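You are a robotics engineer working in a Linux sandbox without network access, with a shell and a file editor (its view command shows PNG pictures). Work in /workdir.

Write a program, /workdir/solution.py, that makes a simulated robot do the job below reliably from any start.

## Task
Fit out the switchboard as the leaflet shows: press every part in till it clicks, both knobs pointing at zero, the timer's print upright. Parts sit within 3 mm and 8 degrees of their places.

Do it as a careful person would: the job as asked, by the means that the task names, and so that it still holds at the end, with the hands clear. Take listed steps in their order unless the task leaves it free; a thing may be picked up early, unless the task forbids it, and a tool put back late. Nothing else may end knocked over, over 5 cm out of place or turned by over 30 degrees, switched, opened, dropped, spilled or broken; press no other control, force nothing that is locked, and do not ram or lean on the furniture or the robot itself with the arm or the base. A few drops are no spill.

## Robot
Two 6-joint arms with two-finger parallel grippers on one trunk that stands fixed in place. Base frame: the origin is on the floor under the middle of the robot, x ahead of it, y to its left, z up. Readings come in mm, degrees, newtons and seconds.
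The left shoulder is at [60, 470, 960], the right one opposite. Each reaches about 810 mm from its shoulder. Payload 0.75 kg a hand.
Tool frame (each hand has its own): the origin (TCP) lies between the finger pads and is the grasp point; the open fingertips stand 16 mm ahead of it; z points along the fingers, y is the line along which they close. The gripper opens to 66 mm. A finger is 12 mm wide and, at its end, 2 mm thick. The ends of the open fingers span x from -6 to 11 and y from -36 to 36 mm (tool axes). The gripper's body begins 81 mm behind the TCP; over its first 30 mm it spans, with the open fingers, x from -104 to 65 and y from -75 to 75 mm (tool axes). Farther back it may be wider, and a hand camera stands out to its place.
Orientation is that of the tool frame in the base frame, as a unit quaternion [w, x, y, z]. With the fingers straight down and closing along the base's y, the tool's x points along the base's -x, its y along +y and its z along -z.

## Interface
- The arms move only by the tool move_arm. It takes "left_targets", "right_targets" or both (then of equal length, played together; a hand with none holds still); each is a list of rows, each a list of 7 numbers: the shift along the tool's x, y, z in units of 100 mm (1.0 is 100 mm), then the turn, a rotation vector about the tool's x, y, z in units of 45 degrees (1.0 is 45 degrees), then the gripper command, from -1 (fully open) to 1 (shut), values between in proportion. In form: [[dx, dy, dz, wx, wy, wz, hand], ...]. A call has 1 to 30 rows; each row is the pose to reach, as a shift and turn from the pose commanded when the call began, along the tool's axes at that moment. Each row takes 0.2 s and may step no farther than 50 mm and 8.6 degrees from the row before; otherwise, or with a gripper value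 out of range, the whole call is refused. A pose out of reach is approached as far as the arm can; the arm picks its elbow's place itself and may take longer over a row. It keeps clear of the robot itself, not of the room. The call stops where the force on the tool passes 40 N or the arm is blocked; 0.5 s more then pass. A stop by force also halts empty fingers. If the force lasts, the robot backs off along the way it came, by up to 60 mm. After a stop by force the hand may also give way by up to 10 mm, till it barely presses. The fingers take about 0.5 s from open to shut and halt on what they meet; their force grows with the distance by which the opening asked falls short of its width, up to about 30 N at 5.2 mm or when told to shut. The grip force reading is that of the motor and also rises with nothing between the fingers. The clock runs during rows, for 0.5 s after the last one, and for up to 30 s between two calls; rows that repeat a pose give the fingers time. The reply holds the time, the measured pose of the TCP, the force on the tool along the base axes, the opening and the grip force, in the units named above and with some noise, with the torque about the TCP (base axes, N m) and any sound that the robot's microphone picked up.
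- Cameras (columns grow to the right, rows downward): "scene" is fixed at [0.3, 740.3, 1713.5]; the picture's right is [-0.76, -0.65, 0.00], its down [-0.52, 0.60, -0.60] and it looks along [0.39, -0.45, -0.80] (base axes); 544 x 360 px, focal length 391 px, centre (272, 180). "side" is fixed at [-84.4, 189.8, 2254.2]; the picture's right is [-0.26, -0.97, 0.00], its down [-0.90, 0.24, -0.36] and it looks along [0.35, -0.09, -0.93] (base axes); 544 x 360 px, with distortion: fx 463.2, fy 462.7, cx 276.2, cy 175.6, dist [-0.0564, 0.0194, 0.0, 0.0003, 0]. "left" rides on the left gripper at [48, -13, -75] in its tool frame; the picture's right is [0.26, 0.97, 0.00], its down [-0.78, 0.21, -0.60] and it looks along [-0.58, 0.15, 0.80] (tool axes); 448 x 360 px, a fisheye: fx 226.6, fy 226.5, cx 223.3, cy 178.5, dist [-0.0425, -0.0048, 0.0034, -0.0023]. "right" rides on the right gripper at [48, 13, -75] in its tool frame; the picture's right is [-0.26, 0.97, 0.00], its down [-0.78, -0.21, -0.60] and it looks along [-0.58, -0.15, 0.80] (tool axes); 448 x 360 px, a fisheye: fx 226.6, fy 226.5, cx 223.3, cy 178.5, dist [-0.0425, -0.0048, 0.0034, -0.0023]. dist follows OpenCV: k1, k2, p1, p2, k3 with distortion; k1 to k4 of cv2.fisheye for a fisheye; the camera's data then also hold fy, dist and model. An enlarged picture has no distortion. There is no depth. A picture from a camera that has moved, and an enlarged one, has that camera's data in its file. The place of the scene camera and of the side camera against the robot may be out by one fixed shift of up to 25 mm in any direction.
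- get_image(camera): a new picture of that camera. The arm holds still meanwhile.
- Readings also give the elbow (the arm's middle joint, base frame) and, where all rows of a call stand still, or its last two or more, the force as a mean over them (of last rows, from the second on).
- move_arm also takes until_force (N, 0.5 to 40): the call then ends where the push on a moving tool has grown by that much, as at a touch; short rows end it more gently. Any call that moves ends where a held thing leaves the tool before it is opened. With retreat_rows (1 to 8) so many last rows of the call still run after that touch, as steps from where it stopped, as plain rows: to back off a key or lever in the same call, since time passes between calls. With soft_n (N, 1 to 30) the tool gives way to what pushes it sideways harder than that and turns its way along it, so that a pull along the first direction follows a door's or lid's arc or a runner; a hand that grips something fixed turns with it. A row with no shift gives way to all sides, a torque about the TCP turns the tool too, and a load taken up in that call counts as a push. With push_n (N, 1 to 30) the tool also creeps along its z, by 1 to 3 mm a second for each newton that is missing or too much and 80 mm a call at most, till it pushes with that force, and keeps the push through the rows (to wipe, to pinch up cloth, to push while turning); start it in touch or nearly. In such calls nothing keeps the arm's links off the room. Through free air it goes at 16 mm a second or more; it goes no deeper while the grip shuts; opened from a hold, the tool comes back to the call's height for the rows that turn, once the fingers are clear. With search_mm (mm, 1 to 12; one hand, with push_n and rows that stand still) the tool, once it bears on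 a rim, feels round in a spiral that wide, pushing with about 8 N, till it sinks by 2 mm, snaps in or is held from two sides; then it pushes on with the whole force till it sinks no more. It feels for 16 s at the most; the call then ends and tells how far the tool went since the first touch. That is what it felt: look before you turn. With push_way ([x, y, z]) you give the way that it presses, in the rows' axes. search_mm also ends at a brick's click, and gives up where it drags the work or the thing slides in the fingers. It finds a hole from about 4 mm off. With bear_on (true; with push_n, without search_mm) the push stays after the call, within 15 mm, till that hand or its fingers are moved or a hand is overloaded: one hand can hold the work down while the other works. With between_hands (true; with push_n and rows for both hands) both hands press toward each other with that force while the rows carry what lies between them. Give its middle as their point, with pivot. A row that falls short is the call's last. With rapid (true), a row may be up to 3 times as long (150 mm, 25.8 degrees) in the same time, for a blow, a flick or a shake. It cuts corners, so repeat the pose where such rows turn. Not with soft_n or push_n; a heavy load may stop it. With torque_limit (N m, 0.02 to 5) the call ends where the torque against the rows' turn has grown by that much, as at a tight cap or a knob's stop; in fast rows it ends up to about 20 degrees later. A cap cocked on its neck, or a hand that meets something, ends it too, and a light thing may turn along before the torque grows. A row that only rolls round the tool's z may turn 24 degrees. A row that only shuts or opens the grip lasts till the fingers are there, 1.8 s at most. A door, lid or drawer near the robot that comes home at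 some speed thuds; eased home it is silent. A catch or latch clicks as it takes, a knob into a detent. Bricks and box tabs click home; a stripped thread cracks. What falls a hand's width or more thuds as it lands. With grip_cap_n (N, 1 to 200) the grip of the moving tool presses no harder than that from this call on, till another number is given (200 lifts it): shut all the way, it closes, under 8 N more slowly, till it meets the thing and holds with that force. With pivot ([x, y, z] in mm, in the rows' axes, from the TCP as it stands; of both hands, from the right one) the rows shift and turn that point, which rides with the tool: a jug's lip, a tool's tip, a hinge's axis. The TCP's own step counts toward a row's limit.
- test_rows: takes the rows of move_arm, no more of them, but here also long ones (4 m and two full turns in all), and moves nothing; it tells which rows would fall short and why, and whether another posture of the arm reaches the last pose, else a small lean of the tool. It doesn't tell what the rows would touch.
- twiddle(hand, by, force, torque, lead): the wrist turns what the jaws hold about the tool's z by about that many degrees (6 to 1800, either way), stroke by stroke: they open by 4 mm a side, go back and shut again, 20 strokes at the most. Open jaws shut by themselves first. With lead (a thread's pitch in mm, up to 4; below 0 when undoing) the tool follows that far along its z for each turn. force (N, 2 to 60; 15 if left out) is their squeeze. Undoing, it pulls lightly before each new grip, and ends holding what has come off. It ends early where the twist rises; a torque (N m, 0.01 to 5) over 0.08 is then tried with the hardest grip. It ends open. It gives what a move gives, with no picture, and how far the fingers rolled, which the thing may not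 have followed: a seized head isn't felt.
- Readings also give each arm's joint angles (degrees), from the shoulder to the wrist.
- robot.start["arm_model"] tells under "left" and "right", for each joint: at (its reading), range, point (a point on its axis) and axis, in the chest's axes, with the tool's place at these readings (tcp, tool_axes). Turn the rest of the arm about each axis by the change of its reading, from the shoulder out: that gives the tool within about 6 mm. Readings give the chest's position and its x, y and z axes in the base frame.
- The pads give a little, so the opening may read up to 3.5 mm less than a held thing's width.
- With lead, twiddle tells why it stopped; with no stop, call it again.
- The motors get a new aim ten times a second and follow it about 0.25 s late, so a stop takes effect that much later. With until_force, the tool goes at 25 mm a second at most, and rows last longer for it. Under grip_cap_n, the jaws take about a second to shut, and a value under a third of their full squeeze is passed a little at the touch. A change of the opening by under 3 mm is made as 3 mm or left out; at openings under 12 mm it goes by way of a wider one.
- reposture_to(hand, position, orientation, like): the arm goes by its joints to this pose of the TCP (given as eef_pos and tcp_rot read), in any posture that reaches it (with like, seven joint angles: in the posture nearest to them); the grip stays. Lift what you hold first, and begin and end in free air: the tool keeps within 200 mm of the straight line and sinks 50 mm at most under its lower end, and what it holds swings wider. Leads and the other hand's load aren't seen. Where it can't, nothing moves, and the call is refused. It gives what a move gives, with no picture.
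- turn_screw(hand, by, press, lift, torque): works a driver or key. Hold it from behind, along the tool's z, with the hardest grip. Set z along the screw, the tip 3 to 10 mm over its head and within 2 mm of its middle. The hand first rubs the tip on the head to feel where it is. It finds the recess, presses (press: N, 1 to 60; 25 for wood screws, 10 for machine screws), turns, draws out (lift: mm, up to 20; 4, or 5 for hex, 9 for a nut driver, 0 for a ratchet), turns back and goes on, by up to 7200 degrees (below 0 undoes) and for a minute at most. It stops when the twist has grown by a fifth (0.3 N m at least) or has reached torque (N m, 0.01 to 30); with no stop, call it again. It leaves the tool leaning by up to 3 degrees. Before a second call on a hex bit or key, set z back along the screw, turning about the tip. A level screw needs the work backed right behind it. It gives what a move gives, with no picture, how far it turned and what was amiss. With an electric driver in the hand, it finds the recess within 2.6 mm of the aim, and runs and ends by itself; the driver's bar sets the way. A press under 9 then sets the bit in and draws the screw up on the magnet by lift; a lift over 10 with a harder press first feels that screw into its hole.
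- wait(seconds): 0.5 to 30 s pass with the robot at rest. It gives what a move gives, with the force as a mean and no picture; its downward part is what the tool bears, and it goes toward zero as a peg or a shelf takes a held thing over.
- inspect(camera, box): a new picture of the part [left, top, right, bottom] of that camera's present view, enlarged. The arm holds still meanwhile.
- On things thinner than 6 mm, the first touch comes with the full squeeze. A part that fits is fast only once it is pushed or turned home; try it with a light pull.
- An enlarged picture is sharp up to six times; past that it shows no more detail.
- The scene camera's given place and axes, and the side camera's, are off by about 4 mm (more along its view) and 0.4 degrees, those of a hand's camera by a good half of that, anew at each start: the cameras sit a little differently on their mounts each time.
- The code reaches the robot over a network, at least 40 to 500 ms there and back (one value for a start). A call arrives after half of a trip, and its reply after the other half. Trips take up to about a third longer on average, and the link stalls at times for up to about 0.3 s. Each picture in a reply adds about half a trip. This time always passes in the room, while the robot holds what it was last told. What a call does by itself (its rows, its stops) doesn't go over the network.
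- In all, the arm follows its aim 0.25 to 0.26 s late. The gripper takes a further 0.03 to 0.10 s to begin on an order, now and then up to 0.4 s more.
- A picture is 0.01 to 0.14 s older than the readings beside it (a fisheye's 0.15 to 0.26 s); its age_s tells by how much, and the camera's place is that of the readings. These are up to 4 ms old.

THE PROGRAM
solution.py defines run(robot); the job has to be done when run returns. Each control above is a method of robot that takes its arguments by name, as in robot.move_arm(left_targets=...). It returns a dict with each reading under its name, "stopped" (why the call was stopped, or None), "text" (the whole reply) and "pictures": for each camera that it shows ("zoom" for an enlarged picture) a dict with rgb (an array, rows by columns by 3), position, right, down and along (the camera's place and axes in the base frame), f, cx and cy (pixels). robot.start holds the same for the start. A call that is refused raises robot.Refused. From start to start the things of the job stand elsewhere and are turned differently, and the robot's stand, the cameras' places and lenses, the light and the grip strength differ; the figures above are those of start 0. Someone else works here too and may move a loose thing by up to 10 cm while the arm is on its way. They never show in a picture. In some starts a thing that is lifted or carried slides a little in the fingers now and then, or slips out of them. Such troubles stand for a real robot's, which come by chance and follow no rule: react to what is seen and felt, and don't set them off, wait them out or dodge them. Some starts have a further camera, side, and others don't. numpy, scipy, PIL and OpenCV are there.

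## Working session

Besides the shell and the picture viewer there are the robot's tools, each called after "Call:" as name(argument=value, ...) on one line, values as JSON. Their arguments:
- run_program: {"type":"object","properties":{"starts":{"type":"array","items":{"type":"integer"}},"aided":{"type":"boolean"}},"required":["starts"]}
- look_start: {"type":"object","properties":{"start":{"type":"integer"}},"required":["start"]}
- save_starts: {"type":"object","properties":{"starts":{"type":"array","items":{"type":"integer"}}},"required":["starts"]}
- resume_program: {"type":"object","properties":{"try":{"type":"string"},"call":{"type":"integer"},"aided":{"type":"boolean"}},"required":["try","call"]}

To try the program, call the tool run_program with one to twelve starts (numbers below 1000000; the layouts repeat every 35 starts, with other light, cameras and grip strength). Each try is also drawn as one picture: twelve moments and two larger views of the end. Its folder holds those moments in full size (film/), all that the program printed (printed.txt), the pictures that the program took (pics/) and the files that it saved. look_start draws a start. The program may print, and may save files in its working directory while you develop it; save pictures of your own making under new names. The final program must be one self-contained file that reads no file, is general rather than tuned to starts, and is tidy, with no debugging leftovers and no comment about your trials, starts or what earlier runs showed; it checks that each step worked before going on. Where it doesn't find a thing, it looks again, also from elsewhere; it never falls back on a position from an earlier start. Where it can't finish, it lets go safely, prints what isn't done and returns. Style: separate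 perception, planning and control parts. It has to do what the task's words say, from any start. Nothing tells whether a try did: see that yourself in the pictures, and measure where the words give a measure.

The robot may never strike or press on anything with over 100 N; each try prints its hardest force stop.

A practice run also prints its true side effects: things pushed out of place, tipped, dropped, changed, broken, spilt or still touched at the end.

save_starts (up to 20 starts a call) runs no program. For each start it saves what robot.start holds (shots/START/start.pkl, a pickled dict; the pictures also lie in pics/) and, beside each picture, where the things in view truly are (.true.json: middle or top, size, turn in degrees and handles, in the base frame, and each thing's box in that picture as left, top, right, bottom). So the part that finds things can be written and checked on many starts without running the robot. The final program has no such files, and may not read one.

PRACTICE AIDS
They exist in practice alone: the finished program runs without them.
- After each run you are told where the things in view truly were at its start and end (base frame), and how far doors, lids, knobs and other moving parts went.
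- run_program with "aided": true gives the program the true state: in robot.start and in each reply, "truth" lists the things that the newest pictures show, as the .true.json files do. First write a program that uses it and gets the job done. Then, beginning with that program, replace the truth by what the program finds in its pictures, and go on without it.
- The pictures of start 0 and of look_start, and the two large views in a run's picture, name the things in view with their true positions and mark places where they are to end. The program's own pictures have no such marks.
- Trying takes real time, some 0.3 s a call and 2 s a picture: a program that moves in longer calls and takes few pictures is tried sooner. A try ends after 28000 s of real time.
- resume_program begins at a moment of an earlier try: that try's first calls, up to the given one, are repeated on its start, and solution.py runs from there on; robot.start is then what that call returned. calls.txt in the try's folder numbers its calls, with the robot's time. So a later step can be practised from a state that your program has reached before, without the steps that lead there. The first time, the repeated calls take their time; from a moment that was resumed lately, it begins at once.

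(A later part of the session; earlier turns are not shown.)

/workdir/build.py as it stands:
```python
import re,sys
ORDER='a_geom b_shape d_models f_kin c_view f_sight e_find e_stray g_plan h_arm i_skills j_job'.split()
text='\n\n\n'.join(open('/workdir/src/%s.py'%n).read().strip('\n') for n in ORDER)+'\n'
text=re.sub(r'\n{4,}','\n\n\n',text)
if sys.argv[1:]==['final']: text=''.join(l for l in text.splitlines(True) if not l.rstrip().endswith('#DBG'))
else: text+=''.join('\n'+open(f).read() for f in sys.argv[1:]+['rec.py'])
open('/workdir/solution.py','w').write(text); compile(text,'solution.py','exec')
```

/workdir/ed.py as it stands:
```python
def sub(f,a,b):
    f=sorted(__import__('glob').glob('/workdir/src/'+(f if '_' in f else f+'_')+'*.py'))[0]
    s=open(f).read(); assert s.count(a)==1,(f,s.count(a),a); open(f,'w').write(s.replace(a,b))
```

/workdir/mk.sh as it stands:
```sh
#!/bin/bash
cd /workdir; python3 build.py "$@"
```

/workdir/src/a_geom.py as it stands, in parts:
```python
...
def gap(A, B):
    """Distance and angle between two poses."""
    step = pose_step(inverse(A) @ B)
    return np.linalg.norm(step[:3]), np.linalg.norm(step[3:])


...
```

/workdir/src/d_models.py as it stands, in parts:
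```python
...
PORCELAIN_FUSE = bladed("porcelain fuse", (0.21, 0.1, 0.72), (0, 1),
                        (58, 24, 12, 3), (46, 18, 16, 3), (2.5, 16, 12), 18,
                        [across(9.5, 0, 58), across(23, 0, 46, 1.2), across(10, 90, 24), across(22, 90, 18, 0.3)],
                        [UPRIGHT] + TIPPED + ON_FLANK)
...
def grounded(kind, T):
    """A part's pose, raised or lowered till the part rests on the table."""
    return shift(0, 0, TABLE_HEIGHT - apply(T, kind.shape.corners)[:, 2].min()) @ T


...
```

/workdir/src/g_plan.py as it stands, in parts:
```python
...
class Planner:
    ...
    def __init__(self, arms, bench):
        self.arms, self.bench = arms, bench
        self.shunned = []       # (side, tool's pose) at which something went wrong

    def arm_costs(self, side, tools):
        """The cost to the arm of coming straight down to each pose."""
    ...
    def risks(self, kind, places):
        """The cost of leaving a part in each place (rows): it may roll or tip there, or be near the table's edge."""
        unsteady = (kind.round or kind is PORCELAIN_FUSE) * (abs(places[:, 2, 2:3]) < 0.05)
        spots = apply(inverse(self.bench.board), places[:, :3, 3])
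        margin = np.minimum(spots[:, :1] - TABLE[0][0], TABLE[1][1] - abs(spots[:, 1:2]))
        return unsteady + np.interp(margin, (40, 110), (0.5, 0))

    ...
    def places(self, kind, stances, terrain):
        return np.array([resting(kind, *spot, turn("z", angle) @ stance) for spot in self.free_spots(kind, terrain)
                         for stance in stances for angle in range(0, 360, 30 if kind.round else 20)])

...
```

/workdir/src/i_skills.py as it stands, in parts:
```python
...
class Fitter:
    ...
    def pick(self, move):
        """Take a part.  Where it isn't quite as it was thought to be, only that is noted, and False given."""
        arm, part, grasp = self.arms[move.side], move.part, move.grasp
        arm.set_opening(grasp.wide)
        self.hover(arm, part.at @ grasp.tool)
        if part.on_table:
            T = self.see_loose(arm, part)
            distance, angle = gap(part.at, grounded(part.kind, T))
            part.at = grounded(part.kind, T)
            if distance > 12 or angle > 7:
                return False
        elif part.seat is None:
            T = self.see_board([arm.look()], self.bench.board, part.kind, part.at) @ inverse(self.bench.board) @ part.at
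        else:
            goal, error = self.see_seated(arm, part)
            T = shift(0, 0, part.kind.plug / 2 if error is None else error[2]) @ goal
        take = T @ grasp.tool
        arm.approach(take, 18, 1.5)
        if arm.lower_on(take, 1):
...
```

```bash
cd /workdir && python3 - <<'E'
from ed import sub
sub('g','''        self.shunned = []       # (side, tool's pose) at which something went wrong
''','''        self.shunned = []       # (side, tool's pose) at which something went wrong
        self.tipped = []        # the kind of each part that didn't stay on its flank
''')
sub('g','''        unsteady = (kind.round or kind is PORCELAIN_FUSE) * (abs(places[:, 2, 2:3]) < 0.05)
''','''        unsteady = (kind.round or kind is PORCELAIN_FUSE) + 1.5 * self.tipped.count(kind)
''')
sub('g','''        return unsteady + np.interp(margin''','''        return unsteady * (abs(places[:, 2, 2:3]) < 0.05) + np.interp(margin''')
sub('i','''            distance, angle = gap(part.at, grounded(part.kind, T))
''','''            distance, angle = gap(part.at, grounded(part.kind, T))
            if abs(part.at[2, 2]) < 0.05 and abs(T[2, 2]) > 0.13:
                self.planner.tipped.append(part.kind)
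''')
E
./mk.sh && python3 -c "import solution"; grep -n -B10 -A6 "TROUBLE" runs/035_start161/out.txt | cut -c1-170 | head -70;  grep -n -B22 -A14 "TROUBLE" runs/035_start147/out.txt | cut -c1-170 | head -150
```

```text
12-[8 c68]  study small fuse left [304.8 102.4 754. ] 0.74 err [ 4.5 -5.2 -0.8] tilt 90/90 True
13-[9 c70]  study green lens left [613.4  50.6 751.5] 0.81 err [ 4.5 -8.  -0.2] tilt 0/0 True
14-[10 c73]  study knob right [ 465.4 -187.4  753.4] 0.77 err [ 0.8 -5.9 -0.9] tilt 0/0 True
15-[11 c76]  study porcelain fuse left [300.1 357.3 754. ] 0.79 err [ 5.9 -5.  -0.2] tilt 90/90 True
16-[12 c78]  study porcelain fuse left [452.1 227.1 754. ] 0.20 err [ 154.3 -155.6    2.7] tilt 100/90 True
17-[13 c81]  study porcelain fuse right [ 448.4 -147.5  754. ] 0.17 err [ 144.9 -478.6    0.6] tilt 89/90 True
18-[14 c84]  study porcelain fuse left [678.7 389.1 754. ] 0.85 err [ 7.  -8.2  1.9] tilt 89/90 True
19-== green lens left stops 1 rough   cost 6.6 width 22 z [ 0.5 -0.2 -0.9] t=170
20-[15 c87]    see 0.74 [0.8 0.7 0.3] 0.0 err [ 5.4 -7.2  0. ] tilt 0/0
21-    at pick [ 2.3 -0.3  5.4] [-10.4  11.3   9.2]
22:  TROUBLE c98 
23-Recovering from: the hand doesn't get to the part
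24-[16 c102]  study green lens left [615.4  49.8 749.7] 0.81 err [ 4.3 -7.6  0.1] tilt 0/0 True
25-== green lens left stops 1 rough   cost 7.7 width 22 z [ 0.5 -0.2 -0.9] t=212
26-[17 c105]    see 0.76 [0.6 0.6 0.1] 0.0 err [ 4.9 -7.  -0.2] tilt 0/0
27-    at pick [3.3 1.1 5.2] [-0.6  5.7 12.7]
28:  TROUBLE c115 
29-Recovering from: the hand doesn't get to the part
30-[18 c119]  study green lens left [614.9  50.  749.7] 0.82 err [ 4.1 -7.8 -0.3] tilt 0/0 True
31-== green lens left stops 1 rough   cost 8.5 width 22 z [ 0.4 -0.3 -0.9] t=251
32-[19 c122]    see 0.88 [ 1.2 -0.1  0.8] 0.1 err [ 5.3 -7.9  0.5] tilt 0/0
33-    at pick [-0.9  0.2  1.2] [-10.1   8.9   1.8]
34-    width 22.2 22.5
35-    put [-1.1  0.4  3.3] [-5.5  2.5 12.7]
36-[20 c147]  study green lens left [445.8 384.1 749.7] 0.79 err [ 7.  -6.1 -0.9] tilt 0/0 True
37-== porcelain fuse left stops 1    cost 6.2 width 58 z [-0.   1.   0.3] t=308
38-[21 c149]    see 0.83 [ 0.2  0.8 -0.2] 1.3 err [ 6.  -4.2 -0.2] tilt 91/90
39-    at pick [-0.8  0.2 -0.3] [-6.8  3.2  3.4]
40-    width 56.9 58
41-[22 c158]    held 56.9 0.80 [ 0.1 -0.4 -1.   1.3  0.3  0.1]
42-[23 c160]    held 56.9 0.53 [-0.1 15.5  3.9  0.   0.   0. ]
43-    off plan 14.7 1.3
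44:  TROUBLE c160 
45-Recovering from: the part lies wrongly in the fingers
46-    put [ 2.6 -0.2  3.7] [ 3.   1.4 17.7]
47-[24 c175]  study red lens left [379.5 274.9 749.6] 0.85 err [ 6.  -6.  -1.5] tilt 0/0 True
48-[25 c177]  study porcelain fuse left [308.9 350.4 752.2] 0.81 err [ 6.2 -4.6 -1. ] tilt 100/101 True
49-== porcelain fuse left stops 1    cost 6.6 width 58 z [-0.   1.   0.3] t=354
50-[26 c179]    see 0.88 [0.7 0.6 1.8] 0.3 err [ 7.6 -7.6  2.1] tilt 89/90
221-    down [ 0.  -0.8  2.9] [-0.8 -0.6  2.5]
222-    rub -4.0 0.0 1.5 [-5.7  8.4 -2.3] [-4.4 -1.3  3.7]
223-    rub -3.4 0.7 1.5 [-5.4  5.5 -2.3] [-10.5   6.3   9.4]
224-    rub -2.7 1.5 0.0 [-5.   3.6 -2.9] [-14.1  -0.4   8.5]
225-    rub -2.1 2.4 4.0 [-2.3 -1.4 -3.1] [-13.2   7.1   8.6]
226-    rub -1.4 2.5 0.1 [-1.6 -2.  -3.3] [-14.3  -2.2  11.1]
227-    trial 5/0 [-1.6 -0.  -3.5] [ 1.9 -2.8 13.1]
228-[76 c474]    held 21.7 0.66 [-0.3  0.2  1.1  0.   0.   0. ]
229-    stands [-2.4  0.1  7.5  0.   0.2  0. ]
230-[77 c477]    held 21.7 0.68 [ 0.  -0.  -0.1 -0.4 -0.6  0. ]
231-    board 0.44 [-0.3  0.2 -0.  -0.  -0.1 -0. ]
232-    over [-2.6  0.4  1.8]
233-    down [-2.6 -1.5 -2.2] [-3.3  5.7  1.8]
234-    rub -2.0 0.0 1.5 [-2.4 -0.8 -2.5] [-8.3 -4.6  6.7]
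235-    rub -1.4 0.1 1.5 [-2.5 -0.5 -2.3] [-8.2  3.5  7.7]
236-    rub -0.7 0.6 3.0 [-1.3  0.9 -2.5] [-5.8 -5.2  6.4]
237-    trial 5/0 [ 0.3  1.4 -2.7] [ 2.1 -2.  12.6]
238-    trial 5/0 [ 0.3  1.4 -2.7] [ 2.1 -3.4 10.8]
239-    trial 4/3 [ 0.4  1.3 -2.8] [ 0.5 -0.6 13.2]
240-    trial 5/0 [ 0.4  1.4 -2.8] [-0.8 -0.2 11.7]
241-    trial 4/4 [-0.6  0.7 -3.6] [-1.7  0.2 13. ]
242-    trial 5/0 [-0.7  0.7 -3.6] [ 0.9 -0.2 10.3]
243:  TROUBLE c493 
244-Recovering from: the part doesn't go in
245-    put [-1.8  1.2 -1.2] [-15.2   9.7   7.4]
246-    put [-1.5  0.9 -1.2] [-12.7   9.2   9.1]
247-[78 c510]  study red lens left [613.7 131.8 749.7] 0.90 err [ 4.2  2.9 -3.2] tilt 0/0 True
248-== red lens left stops 0    cost 1.3 width 23 z [ 0.4 -0.1 -0.9] t=937
249-[79 c513]    see 0.87 [-1.6 -0.4 -0.6] 0.5 err [ 2.7  2.5 -0.9] tilt 0/0
250-    at pick [-0.5  0.4 -1.8] [ 0.4 -0.8  2.9]
251-    width 21.8 23
252-[80 c524]    held 21.8 0.81 [-0.4 -0.6  0.3 -0.4 -0.1  0. ]
253-[81 c526]    held 21.8 0.94 [0. 0. 0. 0. 0. 0.]
254-[82 c528]    held 21.8 0.74 [0. 0. 0. 0. 0. 0.]
255-[83 c533]    held 21.8 0.80 [0. 0. 0. 0. 0. 0.]
256-    board 0.57 [-1.2  0.   0.5  0.4 -0.3 -0.1]
257-    over [-0.7  0.5  2.9]
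--
275-    board 0.43 [-0.2  0.5  0.6  0.1 -0.8 -0.1]
276-    over [-1.6 -0.9  3.1]
277-    down [-0.6  2.4 -1.2] [-4.4  4.9  2.6]
278-    rub -1.2 0.0 1.5 [-0.2 -0.3 -2.3] [5.4 3.1 6.3]
279-    trial 5/0 [-0.3 -0.1 -2.4] [-3.7  4.9  8.1]
280-    trial 5/0 [-0.2 -0.2 -2.5] [-4.1  3.7  7.3]
281-    trial 4/3 [ 0.6 -0.6 -5.2] [ 3.3 -5.7  4. ]
282-[90 c577]    held 21.7 0.56 [0. 0. 0. 0. 0. 0.]
283-    stands [-0.   0.5  4.5  0.3 -0.1  0.1]
284-    push 12 [ 0.2 -0.   0.9] [-2.4  3.1 11.1]
285-      heard snap
286-    push 16 [-0.  -0.4 -0.3] [ 5.6 -6.5 20.1]
287-== green lens left stops 0    cost 1.7 width 23 z [-0.3 -0.5 -0.8] t=1057
288-[91 c584]    see 0.81 [-1.7  1.4 -1.2] 0.5 err [ 2.5  2.6 -1.5] tilt 0/0
289-    at pick [-1.   0.2 -1. ] [-7.5  3.5  2.6]
290-    width 21.8 23
291-[92 c593]    held 21.8 0.83 [-0.7  0.3  0.5 -0.1  0.5 -0. ]
292-[93 c595]    held 21.8 0.96 [0. 0. 0. 0. 0. 0.]
293-[94 c597]    held 21.7 0.70 [0. 0. 0. 0. 0. 0.]
294-[95 c599]    held 21.7 0.69 [0. 0. 0. 0. 0. 0.]
295-[96 c601]    held 21.7 0.75 [-0.9 -1.5  0.3 -4.5  2.7 -0. ]
296-    off plan 1.1 5.7
297:  TROUBLE c601 
298-Recovering from: the part lies wrongly in the fingers
299-    put [-1.6  0.9 -1.3] [-4.   4.6  4.2]
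300-    put [-0.8  0.9 -1.5] [-5.9  6.   9.1]
301-    put [-0.3  0.6 -1.6] [-5.7  4.8 12.4]
302-[97 c619]  study green lens left [343.4 261.  750.8] 0.75 err [ 3.5  0.6 -3.1] tilt 0/0 True
303-== green lens left stops 0    cost 1.6 width 23 z [ 0.1  0.6 -0.8] t=1121
304-[98 c621]    see 0.73 [-1.   2.6 -1.9] 0.3 err [ 2.5  3.1 -2.3] tilt 0/0
305-    at pick [-0.3  1.   0.4] [-4.5  5.7  5.2]
306-    width 21.7 23
307-[99 c632]    held 21.7 0.64 [-0.6  0.6  0.3 -1.3  0.3  0. ]
308-[100 c634]    held 21.7 0.89 [0. 0. 0. 0. 0. 0.]
309-[101 c636]    held 21.7 0.79 [0. 0. 0. 0. 0. 0.]
310-[102 c638]    held 21.7 0.79 [0. 0. 0. 0. 0. 0.]
311-[103 c640]    held 21.7 0.80 [0. 0. 0. 0. 0. 0.]
```

```bash
cd /workdir && cp -r src src_bak8 && ./mk.sh final && wc -l solution.py && grep -n "DBG\|_pk\|_CALLS\|_CLOCK\|dbg_\|open(\|truth\|print(" solution.py; awk 'length>120' solution.py | wc -l; python3 -m pyflakes solution.py 2>/dev/null; sed -n 1,420p solution.py
```

```text
2457 solution.py
2392:            print(f"Recovering from: {setback}")
2457:        print(f"Not done: a {kind.name} isn't fitted")
0
"""Fits out the switchboard: two porcelain fuses, a small fuse, two relays, the timer, three lenses, two knobs.

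The hand cameras find the board, and both arms are calibrated on it.  The parts are found by their
colours and located by their outlines.  Each is taken, put down and taken anew where it has to be
turned over, felt into its seat and pushed till it clicks.
"""
import contextlib
import functools
import itertools

import cv2
import numpy as np
from scipy.spatial import ConvexHull
from scipy.spatial.transform import Rotation


# ======================================================================================
# Geometry.  Lengths are mm, angles degrees, poses 4x4 matrices.
# ======================================================================================

def unit(v):
    return v / np.maximum(np.linalg.norm(v, axis=-1, keepdims=True), 1e-9)


def pose(at=(0, 0, 0), axes=np.eye(3)):
    T = np.eye(4)
    T[:3, :3], T[:3, 3] = axes, at
    return T


def shift(x, y, z):
    return pose((x, y, z))


def turn(axis, degrees):
    """The turn about an axis, for one angle or many."""
    i, j = {"x": (1, 2), "y": (2, 0), "z": (0, 1)}[axis]
    c, s = np.cos(np.radians(degrees)), np.sin(np.radians(degrees))
    T = np.zeros(np.shape(degrees) + (4, 4)) + np.eye(4)
    T[..., i, i], T[..., i, j], T[..., j, i], T[..., j, j] = c, -s, s, c
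    return T


def inverse(T):
    return pose(-T[:3, :3].T @ T[:3, 3], T[:3, :3].T)


def apply(T, points):
    return np.asarray(points, float) @ T[:3, :3].T + T[:3, 3]


def step_pose(step):
    """The pose for a shift and a rotation vector, given as six numbers."""
    return pose(step[:3], cv2.Rodrigues(np.radians(np.asarray(step[3:], float)))[0])


def pose_step(T):
    return np.r_[T[:3, 3], Rotation.from_matrix(T[:3, :3]).as_rotvec(degrees=True)]


def gap(A, B):
    """Distance and angle between two poses."""
    step = pose_step(inverse(A) @ B)
    return np.linalg.norm(step[:3]), np.linalg.norm(step[3:])


def heading(v):
    return np.degrees(np.arctan2(v[1], v[0]))


def wrap(degrees, period=360.0):
    return (degrees + period / 2) % period - period / 2


class Shape:
    """A rigid thing made of rounded boxes, upright cylinders and dark marks on top faces.

    boxes: (middle, size, rounding); cylinders: (x, y, radius, bottom, top, rounding);
    patches: (middle, size, sign) and discs: (middle, radius, sign) are flat, and darker (sign 1)
    or lighter (sign -1) than what is round them.
    """

    def __init__(self, boxes=(), cylinders=(), patches=(), discs=(), spacing=2.0):
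        self.boxes = [(np.array(c, float), np.array(s, float) / 2, r) for c, s, r in boxes]
        self.cylinders = list(cylinders)
        self.spacing = spacing
        ridges = [e for box in self.boxes for e in self._box_ridges(*box)]
        ridges += [e for cylinder in self.cylinders for e in self._rims(*cylinder)]
        self.ridges = [np.concatenate(column) for column in zip(*ridges)]
        marks = [e for patch in patches for e in self._patch_edges(*patch)]
        marks += [self._disc_edge(*disc) for disc in discs]
        self.marks = [np.concatenate(column) for column in zip(*marks)]
        self.solids = [middle + half * list(itertools.product((-1, 1), repeat=3)) for middle, half, _ in self.boxes]
        self.solids += [np.concatenate([(x, y, z) + (radius - less) * self._round(radius) for z, less in
                                        ((bottom, 0), (top - 0.6 * r, 0), (top, 0.6 * r))])
                        for x, y, radius, bottom, top, r in self.cylinders]
        self.corners = np.concatenate(self.solids or [np.zeros((0, 3))])

    def _along(self, half):
        n = int(np.clip(np.sqrt(half * 8) / self.spacing * 2, 2, 60))
        return ((np.arange(n) + 0.5) / n * 2 - 1)[:, None] * half

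    def _round(self, radius):
        n = int(np.clip(np.sqrt(radius) * 16 / self.spacing, 8, 60))
        angle = (np.arange(n) + 0.5) / n * 2 * np.pi
        return np.c_[np.cos(angle), np.sin(angle), 0 * angle]

    def _box_ridges(self, middle, half, r):
        axes = np.eye(3)
        for k, si, sj in itertools.product(range(3), (-1, 1), (-1, 1)):
            i, j = (k + 1) % 3, (k + 2) % 3
            core = middle + si * (half[i] - r) * axes[i] + sj * (half[j] - r) * axes[j]
            core = core + self._along(half[k] - r) * axes[k]
            ones = np.ones((len(core), 1))
            yield core, ones * si * axes[i], ones * sj * axes[j], ones * r

    def _rims(self, x, y, radius, bottom, top, r):
        out = self._round(radius)
        ones = np.ones((len(out), 1))
        for z, way, rounding in ((top, 1, r), (bottom, -1, 0.0)):
            core = np.array([x, y, z - way * rounding]) + out * (radius - rounding)
            yield core, out, ones * [0, 0, way], ones * rounding

    def _patch_edges(self, middle, size, sign):
        axes = np.eye(3)
        for i, way in itertools.product(range(2), (-1, 1)):
            at = middle + way * size[i] / 2 * axes[i] + self._along(size[1 - i] / 2) * axes[1 - i]
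            yield at, np.ones((len(at), 1)) * way * sign * axes[i]

    def _disc_edge(self, middle, radius, sign):
        out = self._round(radius)
        return middle + out * radius, out * sign

    def outline(self, eye):
        """Edge points as seen from eye: (points, tangents, outward directions, kind, seen).

        Kind 0 is a silhouette, 1 a crease between two faces, 2 a mark that is lighter outward.
        """
        parts = []
        if self.ridges:
            core, a, b, r = self.ridges
            ray = eye - core
            da, db = (ray * a).sum(1, keepdims=True), (ray * b).sum(1, keepdims=True)
            crease = (da > 0) & (db > 0)
            out = unit(np.where(crease, a + b, a * np.abs(db) + b * np.abs(da)))
            grazing = np.minimum(da, db) < 0.08 * np.linalg.norm(ray, axis=1, keepdims=True)
            sharp = ~crease | ((r < 1.1) & ~grazing)
            seen = ((da > 0) | (db > 0)) & sharp
            parts.append((core + r * out, np.cross(a, b), out, crease[:, 0] * 1, seen[:, 0]))
        for x, y, radius, bottom, top, r in self.cylinders:
            z = self._along((top - r - bottom) / 2) + (top - r + bottom) / 2
            flat = (eye - [x, y, 0]) * [1, 1, 0]
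            cos = min(radius / max(np.linalg.norm(flat), 1e-6), 1.0)
            for way in (-1, 1):
                out = unit(flat) * cos + way * np.sqrt(1 - cos ** 2) * np.cross([0, 0, 1], unit(flat))
                ones = np.ones((len(z), 1))
                parts.append((np.array([x, y, 0]) + radius * out + z * [0, 0, 1], ones * [0, 0, 1],
                              ones * out, np.zeros(len(z), int),
                              np.full(len(z), cos < 1 and top - r - bottom > 4)))
        if self.marks:
            at, out = self.marks
            parts.append((at, np.cross([0, 0, 1], out), out, np.full(len(at), 2),
                          unit(eye - at)[:, 2] > 0.25))
        return [np.concatenate(column) for column in zip(*parts)]

    def hides(self, eye, points, grow=0.0):
        """Which of the points this shape covers, seen from eye."""
        ray = points - eye
        ray = np.where(np.abs(ray) < 1e-9, 1e-9, ray)
        covered = np.zeros(len(points), bool)
        for middle, half, r in self.boxes:
            half = half + grow - 0.3 * r
            a, b = (middle - half - eye) / ray, (middle + half - eye) / ray
            near, far = np.minimum(a, b).max(1), np.maximum(a, b).min(1)
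            covered |= (near < far) & (near < 1) & (far > 0)
        for x, y, radius, bottom, top, r in self.cylinders:
            flat, off = ray[:, :2], eye[:2] - [x, y]
            aa, bb = (flat ** 2).sum(1), flat @ off
            root = bb ** 2 - aa * (off @ off - (radius + grow - 0.3 * r) ** 2)
            width = np.sqrt(np.maximum(root, 0))
            a, b = (bottom - grow - eye[2]) / ray[:, 2], (top + grow - 0.3 * r - eye[2]) / ray[:, 2]
            near = np.maximum((-bb - width) / aa, np.minimum(a, b))
            far = np.minimum((-bb + width) / aa, np.maximum(a, b))
            covered |= (root > 0) & (near < far) & (near < 1) & (far > 0)
        return covered

    def distance(self, points):
        """Distance of each point from the shape, below zero inside it."""
        def outside(d):
            return np.linalg.norm(np.maximum(d, 0), axis=-1) + np.minimum(d.max(-1), 0)

        distances = [outside(np.abs(points - middle) - half + r) - r for middle, half, r in self.boxes]
        for x, y, radius, bottom, top, r in self.cylinders:
            out, z = np.hypot(points[..., 0] - x, points[..., 1] - y) - radius, points[..., 2]
            distances.append(np.maximum(outside(np.stack([out + r, z - top + r], -1)) - r, bottom - z))
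        return np.min(distances, axis=0)


# ======================================================================================
# The things of the job.  The board's frame lies in the middle of its face, x away from
# the robot.  A part's frame lies where it bears on its seat, with the board's axes.
# ======================================================================================

TABLE_HEIGHT = 740.0
TABLE = ((-195, 430), (-455, 455))      # the table top round the board, which is bolted to it
DECK = ((-200, 200), (-900, 900), (0, 845))     # the robot's own, with some room to spare
BOARD_SIZE = (220, 340, 40)
SOCKET_HEIGHT = 13.7
# y, length, width, distance of the slots from the middle, slot's size
SOCKETS = ((135, 66, 30, 18, (3.9, 17.2)), (75, 66, 30, 18, (3.9, 17.2)), (15, 52, 26, 13, (3.9, 13.2)),
           (-40, 38, 28, 9, (3.5, 18)), (-90, 38, 28, 9, (3.5, 18)))
SOCKET_ROW, POST_ROW = 55, -50
LAMPS, SHAFTS, RING = (135, 87, 39), (-12, -68), (-45, -125)


def board_shape():
    length, width, height = BOARD_SIZE
    boxes = [((0, 0, -height / 2 - 0.3), (length, width, height), 3)]
    patches = [((0, 0, 0), (length - 12, width - 12), -1)]
    cylinders, dots = [(*RING, 20.9, 0, SOCKET_HEIGHT, 0.5)], []
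    for y, length, width, apart, slot in SOCKETS:
        boxes.append(((SOCKET_ROW, y, SOCKET_HEIGHT / 2), (length, width, SOCKET_HEIGHT), 0.3))
        patches += [((SOCKET_ROW + side * apart, y, SOCKET_HEIGHT), slot, 1) for side in (-1, 1)]
    for y in LAMPS:
        cylinders += [(POST_ROW, y, 13, 0, 2.8, 1.2), (POST_ROW, y, 8, 2.8, 14, 3)]
    for y in SHAFTS:
        cylinders += [(POST_ROW, y, 6.9, 0, 2.7, 1.2), (POST_ROW, y, 2.9, 2.7, 14, 1.5)]
        dots += [((POST_ROW + 19.05 * np.cos(a), y + 19.05 * np.sin(a), 0), 1.0, 1)
                 for a in np.radians(np.arange(45, 360, 45))]
    return Shape(boxes, cylinders, patches, dots, spacing=2.5)


BOARD = board_shape()
BOARD_BLOCK = Shape([((0, 0, -BOARD_SIZE[2] / 2), BOARD_SIZE, 0.1)])
LUGS = Shape([((0, 0, 4 - BOARD_SIZE[2]), (24, BOARD_SIZE[1] + 44, 8), 0.1)])


LEAFLET_SIZE, LEAFLET_LEAN = (420, 297), 27.0
# The leaflet's frame lies in the middle of its bottom edge, z up its face
LEAFLET = Shape([((0, 0, LEAFLET_SIZE[1] / 2), (2, *LEAFLET_SIZE), 0.1)])


def leaflet_solids(leaflet, wider=0.0):
    """The leaflet and the prop behind it, in strips."""
    width, height = LEAFLET_SIZE
    top = apply(leaflet, [0, 0, height])
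    strips = [apply(leaflet, [(0, side * (width / 2 + wider), z) for side in (-1, 1) for z in (low, low + 11)])
              for low in range(0, height, 11)]
    return strips + [np.r_[strips[-1], strips[-1] + 2 * (top - leaflet[:3, 3]) * [1, 1, 0]]]


UPRIGHT, UPSIDE_DOWN = np.eye(4), turn("x", 180)
ON_FLANK = [turn("x", -90), turn("x", 90)]
TIPPED = [turn("x", -100.6), turn("x", 100.6)]      # a fuse on its flank, its top sunk to the table
ON_END = [turn("z", 90) @ turn("y", 90), turn("z", 90) @ turn("y", -90)]


class Kind:
    """A sort of part.

    tint: its colour against the table's (see Tints); body: which of its solids have that colour;
    plug: how far it travels from the mouth of its seat till it is home; period: the turn about its
    axis after which it looks the same, 0 for any; holds: where the fingers may take it, each as a
    pose with y along their closing, the width there and how poor a hold it is; stances: how it may
    be put down; nudge: the push that it bears on one edge without turning in the fingers.
    entry: how far a nudge takes it at the least, once it has found its seat.
    """

    def __init__(self, name, shape, tint, body, plug, period, holds, stances, nudge=9):
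        self.name, self.shape, self.tint, self.body = name, shape, tint, body
        self.plug, self.period, self.nudge = plug, period, nudge
        self.entry = 5.0 if plug > 8 else 2.3
        self.holds, self.stances = holds, stances
        self.round = not shape.boxes
        self.bottom, self.top = shape.corners[:, 2].min(), shape.corners[:, 2].max()
        self.middle = np.array([0, 0, (self.bottom + self.top) / 2])
        self.radius = np.linalg.norm(shape.corners - self.middle, axis=1).max()
        self.girth = np.median(np.ptp(np.concatenate([shape.solids[i] for i in body]), axis=0))


def across(height, direction, width, cost=0.0):
    return shift(0, 0, height) @ turn("z", direction - 90), width, cost


def endwise(x, bottom, top):
    return shift(x, 0, (bottom + top) / 2) @ turn("x", 90), top - bottom, 1 + abs(x) / 10


def all_round(height, width, top):
    return [across(height, direction, width) for direction in range(0, 180, 15)] + [endwise(0, 0, top)]


def bladed(name, tint, coloured, base, body, blade, apart, holds, stances):
    """A part with a base, a body on it and two blades under it; base and body end in their rounding."""
    boxes = [((0, 0, base[2] / 2), base[:3], base[3]), ((0, 0, base[2] + body[2] / 2), body[:3], body[3])]
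    boxes += [((side * apart, 0, -blade[2] / 2), blade, 0.1) for side in (-1, 1)]
    top = base[2] + body[2]
    holds = holds + [endwise(0, 0, top)] + [endwise(side * apart, -blade[2], top) for side in (-1, 1)]
    return Kind(name, Shape(boxes, spacing=1.5), tint, coloured, blade[2], 180, holds, stances)


def lens(colour, tint):
    shape = Shape(cylinders=[(0, 0, 11.5, 0, 19.2, 6.6)], spacing=1.5)
    return Kind(colour + " lens", shape, tint, (0,), 10, 0, all_round(10.5, 23, 19.2), [UPRIGHT, ON_FLANK[0]], 5)


PORCELAIN_FUSE = bladed("porcelain fuse", (0.21, 0.1, 0.72), (0, 1),
                        (58, 24, 12, 3), (46, 18, 16, 3), (2.5, 16, 12), 18,
                        [across(9.5, 0, 58), across(23, 0, 46, 1.2), across(10, 90, 24), across(22, 90, 18, 0.3)],
                        [UPRIGHT] + TIPPED + ON_FLANK)
SMALL_FUSE = bladed("small fuse", (0.63, -0.11, -0.5), (0, 1), (44, 20, 12, 3), (32, 14, 16, 3), (2.5, 12, 12), 13,
                    [across(9.5, 0, 44), across(23, 0, 32, 1.2), across(10, 90, 20), across(22, 90, 14, 0.3)],
                    [UPRIGHT] + TIPPED + ON_FLANK)
RELAY = bladed("relay", (0.66, -0.69, 0.08), (1,), (30, 23, 4.3, 0.6), (29, 22, 31.7, 2), (2, 17, 8), 9,
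               [across(15, 0, 29), across(25, 0, 29, 0.7), across(15, 90, 22), across(25, 90, 22, 0.2)],
               [UPRIGHT] + ON_FLANK + ON_END)
TIMER_CASE, TIMER_PLUG = ((0, 0, 22.5), (45, 44.5, 45), 2.7), (0, 0, 11.6, -10.5, 0, 0.1)
TIMER = Kind("timer", Shape([TIMER_CASE], [TIMER_PLUG], spacing=1.5), (0.15, 0.15, 0.35), (0,), 10.5, 360,
             [across(22, 0, 45), across(22, 90, 45), endwise(0, -10.5, 45)], [UPRIGHT] + ON_FLANK + ON_END)
CUBE = Shape([TIMER_CASE])
CUBE_TURNS = [pose(TIMER_CASE[0], axes) @ inverse(pose(TIMER_CASE[0]))
              for axes in Rotation.create_group("O").as_matrix()]
PLUG_AND_DIAL = Shape(cylinders=[TIMER_PLUG], discs=[((4.2, 0, 45.2), 12.7, 1)], spacing=1.0)
RED_LENS = lens("red", (1.3, -0.06, -0.3))
YELLOW_LENS = lens("yellow", (0.4, -1.3, 0.05))
GREEN_LENS = lens("green", (-0.73, -0.54, -0.3))
POINTER = [((6.05, 0, 19.9), (10, 2.4), -1)]
POINTER_SHAPE = Shape(patches=POINTER, spacing=0.7)
KNOB = Kind("knob", Shape(cylinders=[(0, 0, 13.4, 0, 12, 1.2), (0, 0, 12.55, 1, 19.5, 0.2)],
                          patches=POINTER, spacing=1.5), (0.17, 0.11, -0.75), (0, 1), 11, 360,
            all_round(11, 27.5, 19.5), [UPRIGHT, ON_FLANK[0]])

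# What the leaflet asks for, in its order: each seat's kind of part and its pose on the board
SEATS = [(kind, shift(SOCKET_ROW, socket[0], SOCKET_HEIGHT))
         for kind, socket in zip((PORCELAIN_FUSE, PORCELAIN_FUSE, SMALL_FUSE, RELAY, RELAY), SOCKETS)]
SEATS += [(TIMER, shift(*RING, SOCKET_HEIGHT))]
SEATS += [(kind, shift(POST_ROW, y, 5)) for kind, y in zip((RED_LENS, YELLOW_LENS, GREEN_LENS), LAMPS)]
SEATS += [(KNOB, shift(POST_ROW, y, 3)) for y in SHAFTS]
KINDS = list(dict.fromkeys(kind for kind, _ in SEATS))


def resting(kind, x, y, attitude):
    """The pose of a part that rests in some attitude with its middle over (x, y)."""
    return grounded(kind, shift(x, y, 0) @ attitude @ pose(-kind.middle))


def grounded(kind, T):
    """A part's pose, raised or lowered till the part rests on the table."""
    return shift(0, 0, TABLE_HEIGHT - apply(T, kind.shape.corners)[:, 2].min()) @ T


class Part:
    """One part: its pose, and whether it has to be put down and looked at anew before it is fitted.

    Once it is plugged in: its seat, and whether it is known to be home.
    """

    def __init__(self, kind, at, doubtful=False):
        self.kind, self.at, self.doubtful = kind, at, doubtful
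        self.seat, self.home = None, False

    @property
    def middle(self):
        return apply(self.at, self.kind.middle)

    @property
    def on_table(self):
        return apply(self.at, self.kind.shape.corners)[:, 2].min() < TABLE_HEIGHT + 10

    def solids(self):
        return [apply(self.at, solid) for solid in self.kind.shape.solids]


class Bench:
    """What is known of the things on the table."""

    def __init__(self, calibration):
        self.calibration, self.leaflet, self.parts = calibration, None, []

    @property
    def board(self):
        return self.calibration.board()

    def fixtures(self):
        """The robot's deck, the board, the wall, and the leaflet or all the room that it might take."""
        board = self.board
        wall = list(itertools.product((TABLE[0][1] - 10, 900), (-900, 900), (0, 900)))
        if self.leaflet is None:
            leaflet = leaflet_solids(board @ shift(130, 0, -BOARD_SIZE[2]) @ turn("y", LEAFLET_LEAN), 140)
        else:
            leaflet = leaflet_solids(self.leaflet)
        deck = np.array(list(itertools.product(*DECK)), float)
        return [apply(board, solid) for solid in BOARD.solids + LUGS.solids + [wall]] + leaflet + [deck]

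    def hides(self, eye, points, grow=0.0):
        """Which of the points lie behind the board or the leaflet, seen from eye."""
        screens = [(BOARD_BLOCK, self.board)] + [(LEAFLET, self.leaflet)] * (self.leaflet is not None)
        return np.any([shape.hides(apply(inverse(T), eye), apply(inverse(T), points), grow) for shape, T in screens], 0)

    def solids(self, without=()):
        return self.fixtures() + [solid for part in self.parts if part not in without for solid in part.solids()]

    def has_room_for(self, part):
        """Whether the core of a part is clear of all that is known."""
        return self.distance(np.concatenate([(solid + solid.mean(0)) / 2 for solid in part.solids()])).min() > 0

    def distance(self, points, without=None):
        """How far each point is from the table and from what stands on it."""
        things = [(BOARD, self.board), (LUGS, self.board)] + [(LEAFLET, self.leaflet)] * (self.leaflet is not None)
        things += [(part.kind.shape, part.at) for part in self.parts if part is not without
                   and np.linalg.norm(points - part.middle, axis=-1).min() < 60]
        return np.min([shape.distance(apply(inverse(T), points)) for shape, T in things]
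                      + [points[..., 2] - TABLE_HEIGHT + 3], axis=0)


# ======================================================================================
# The robot: the arms' kinematics and the gripper's shape.
# ======================================================================================

SIDES = ("left", "right")
```

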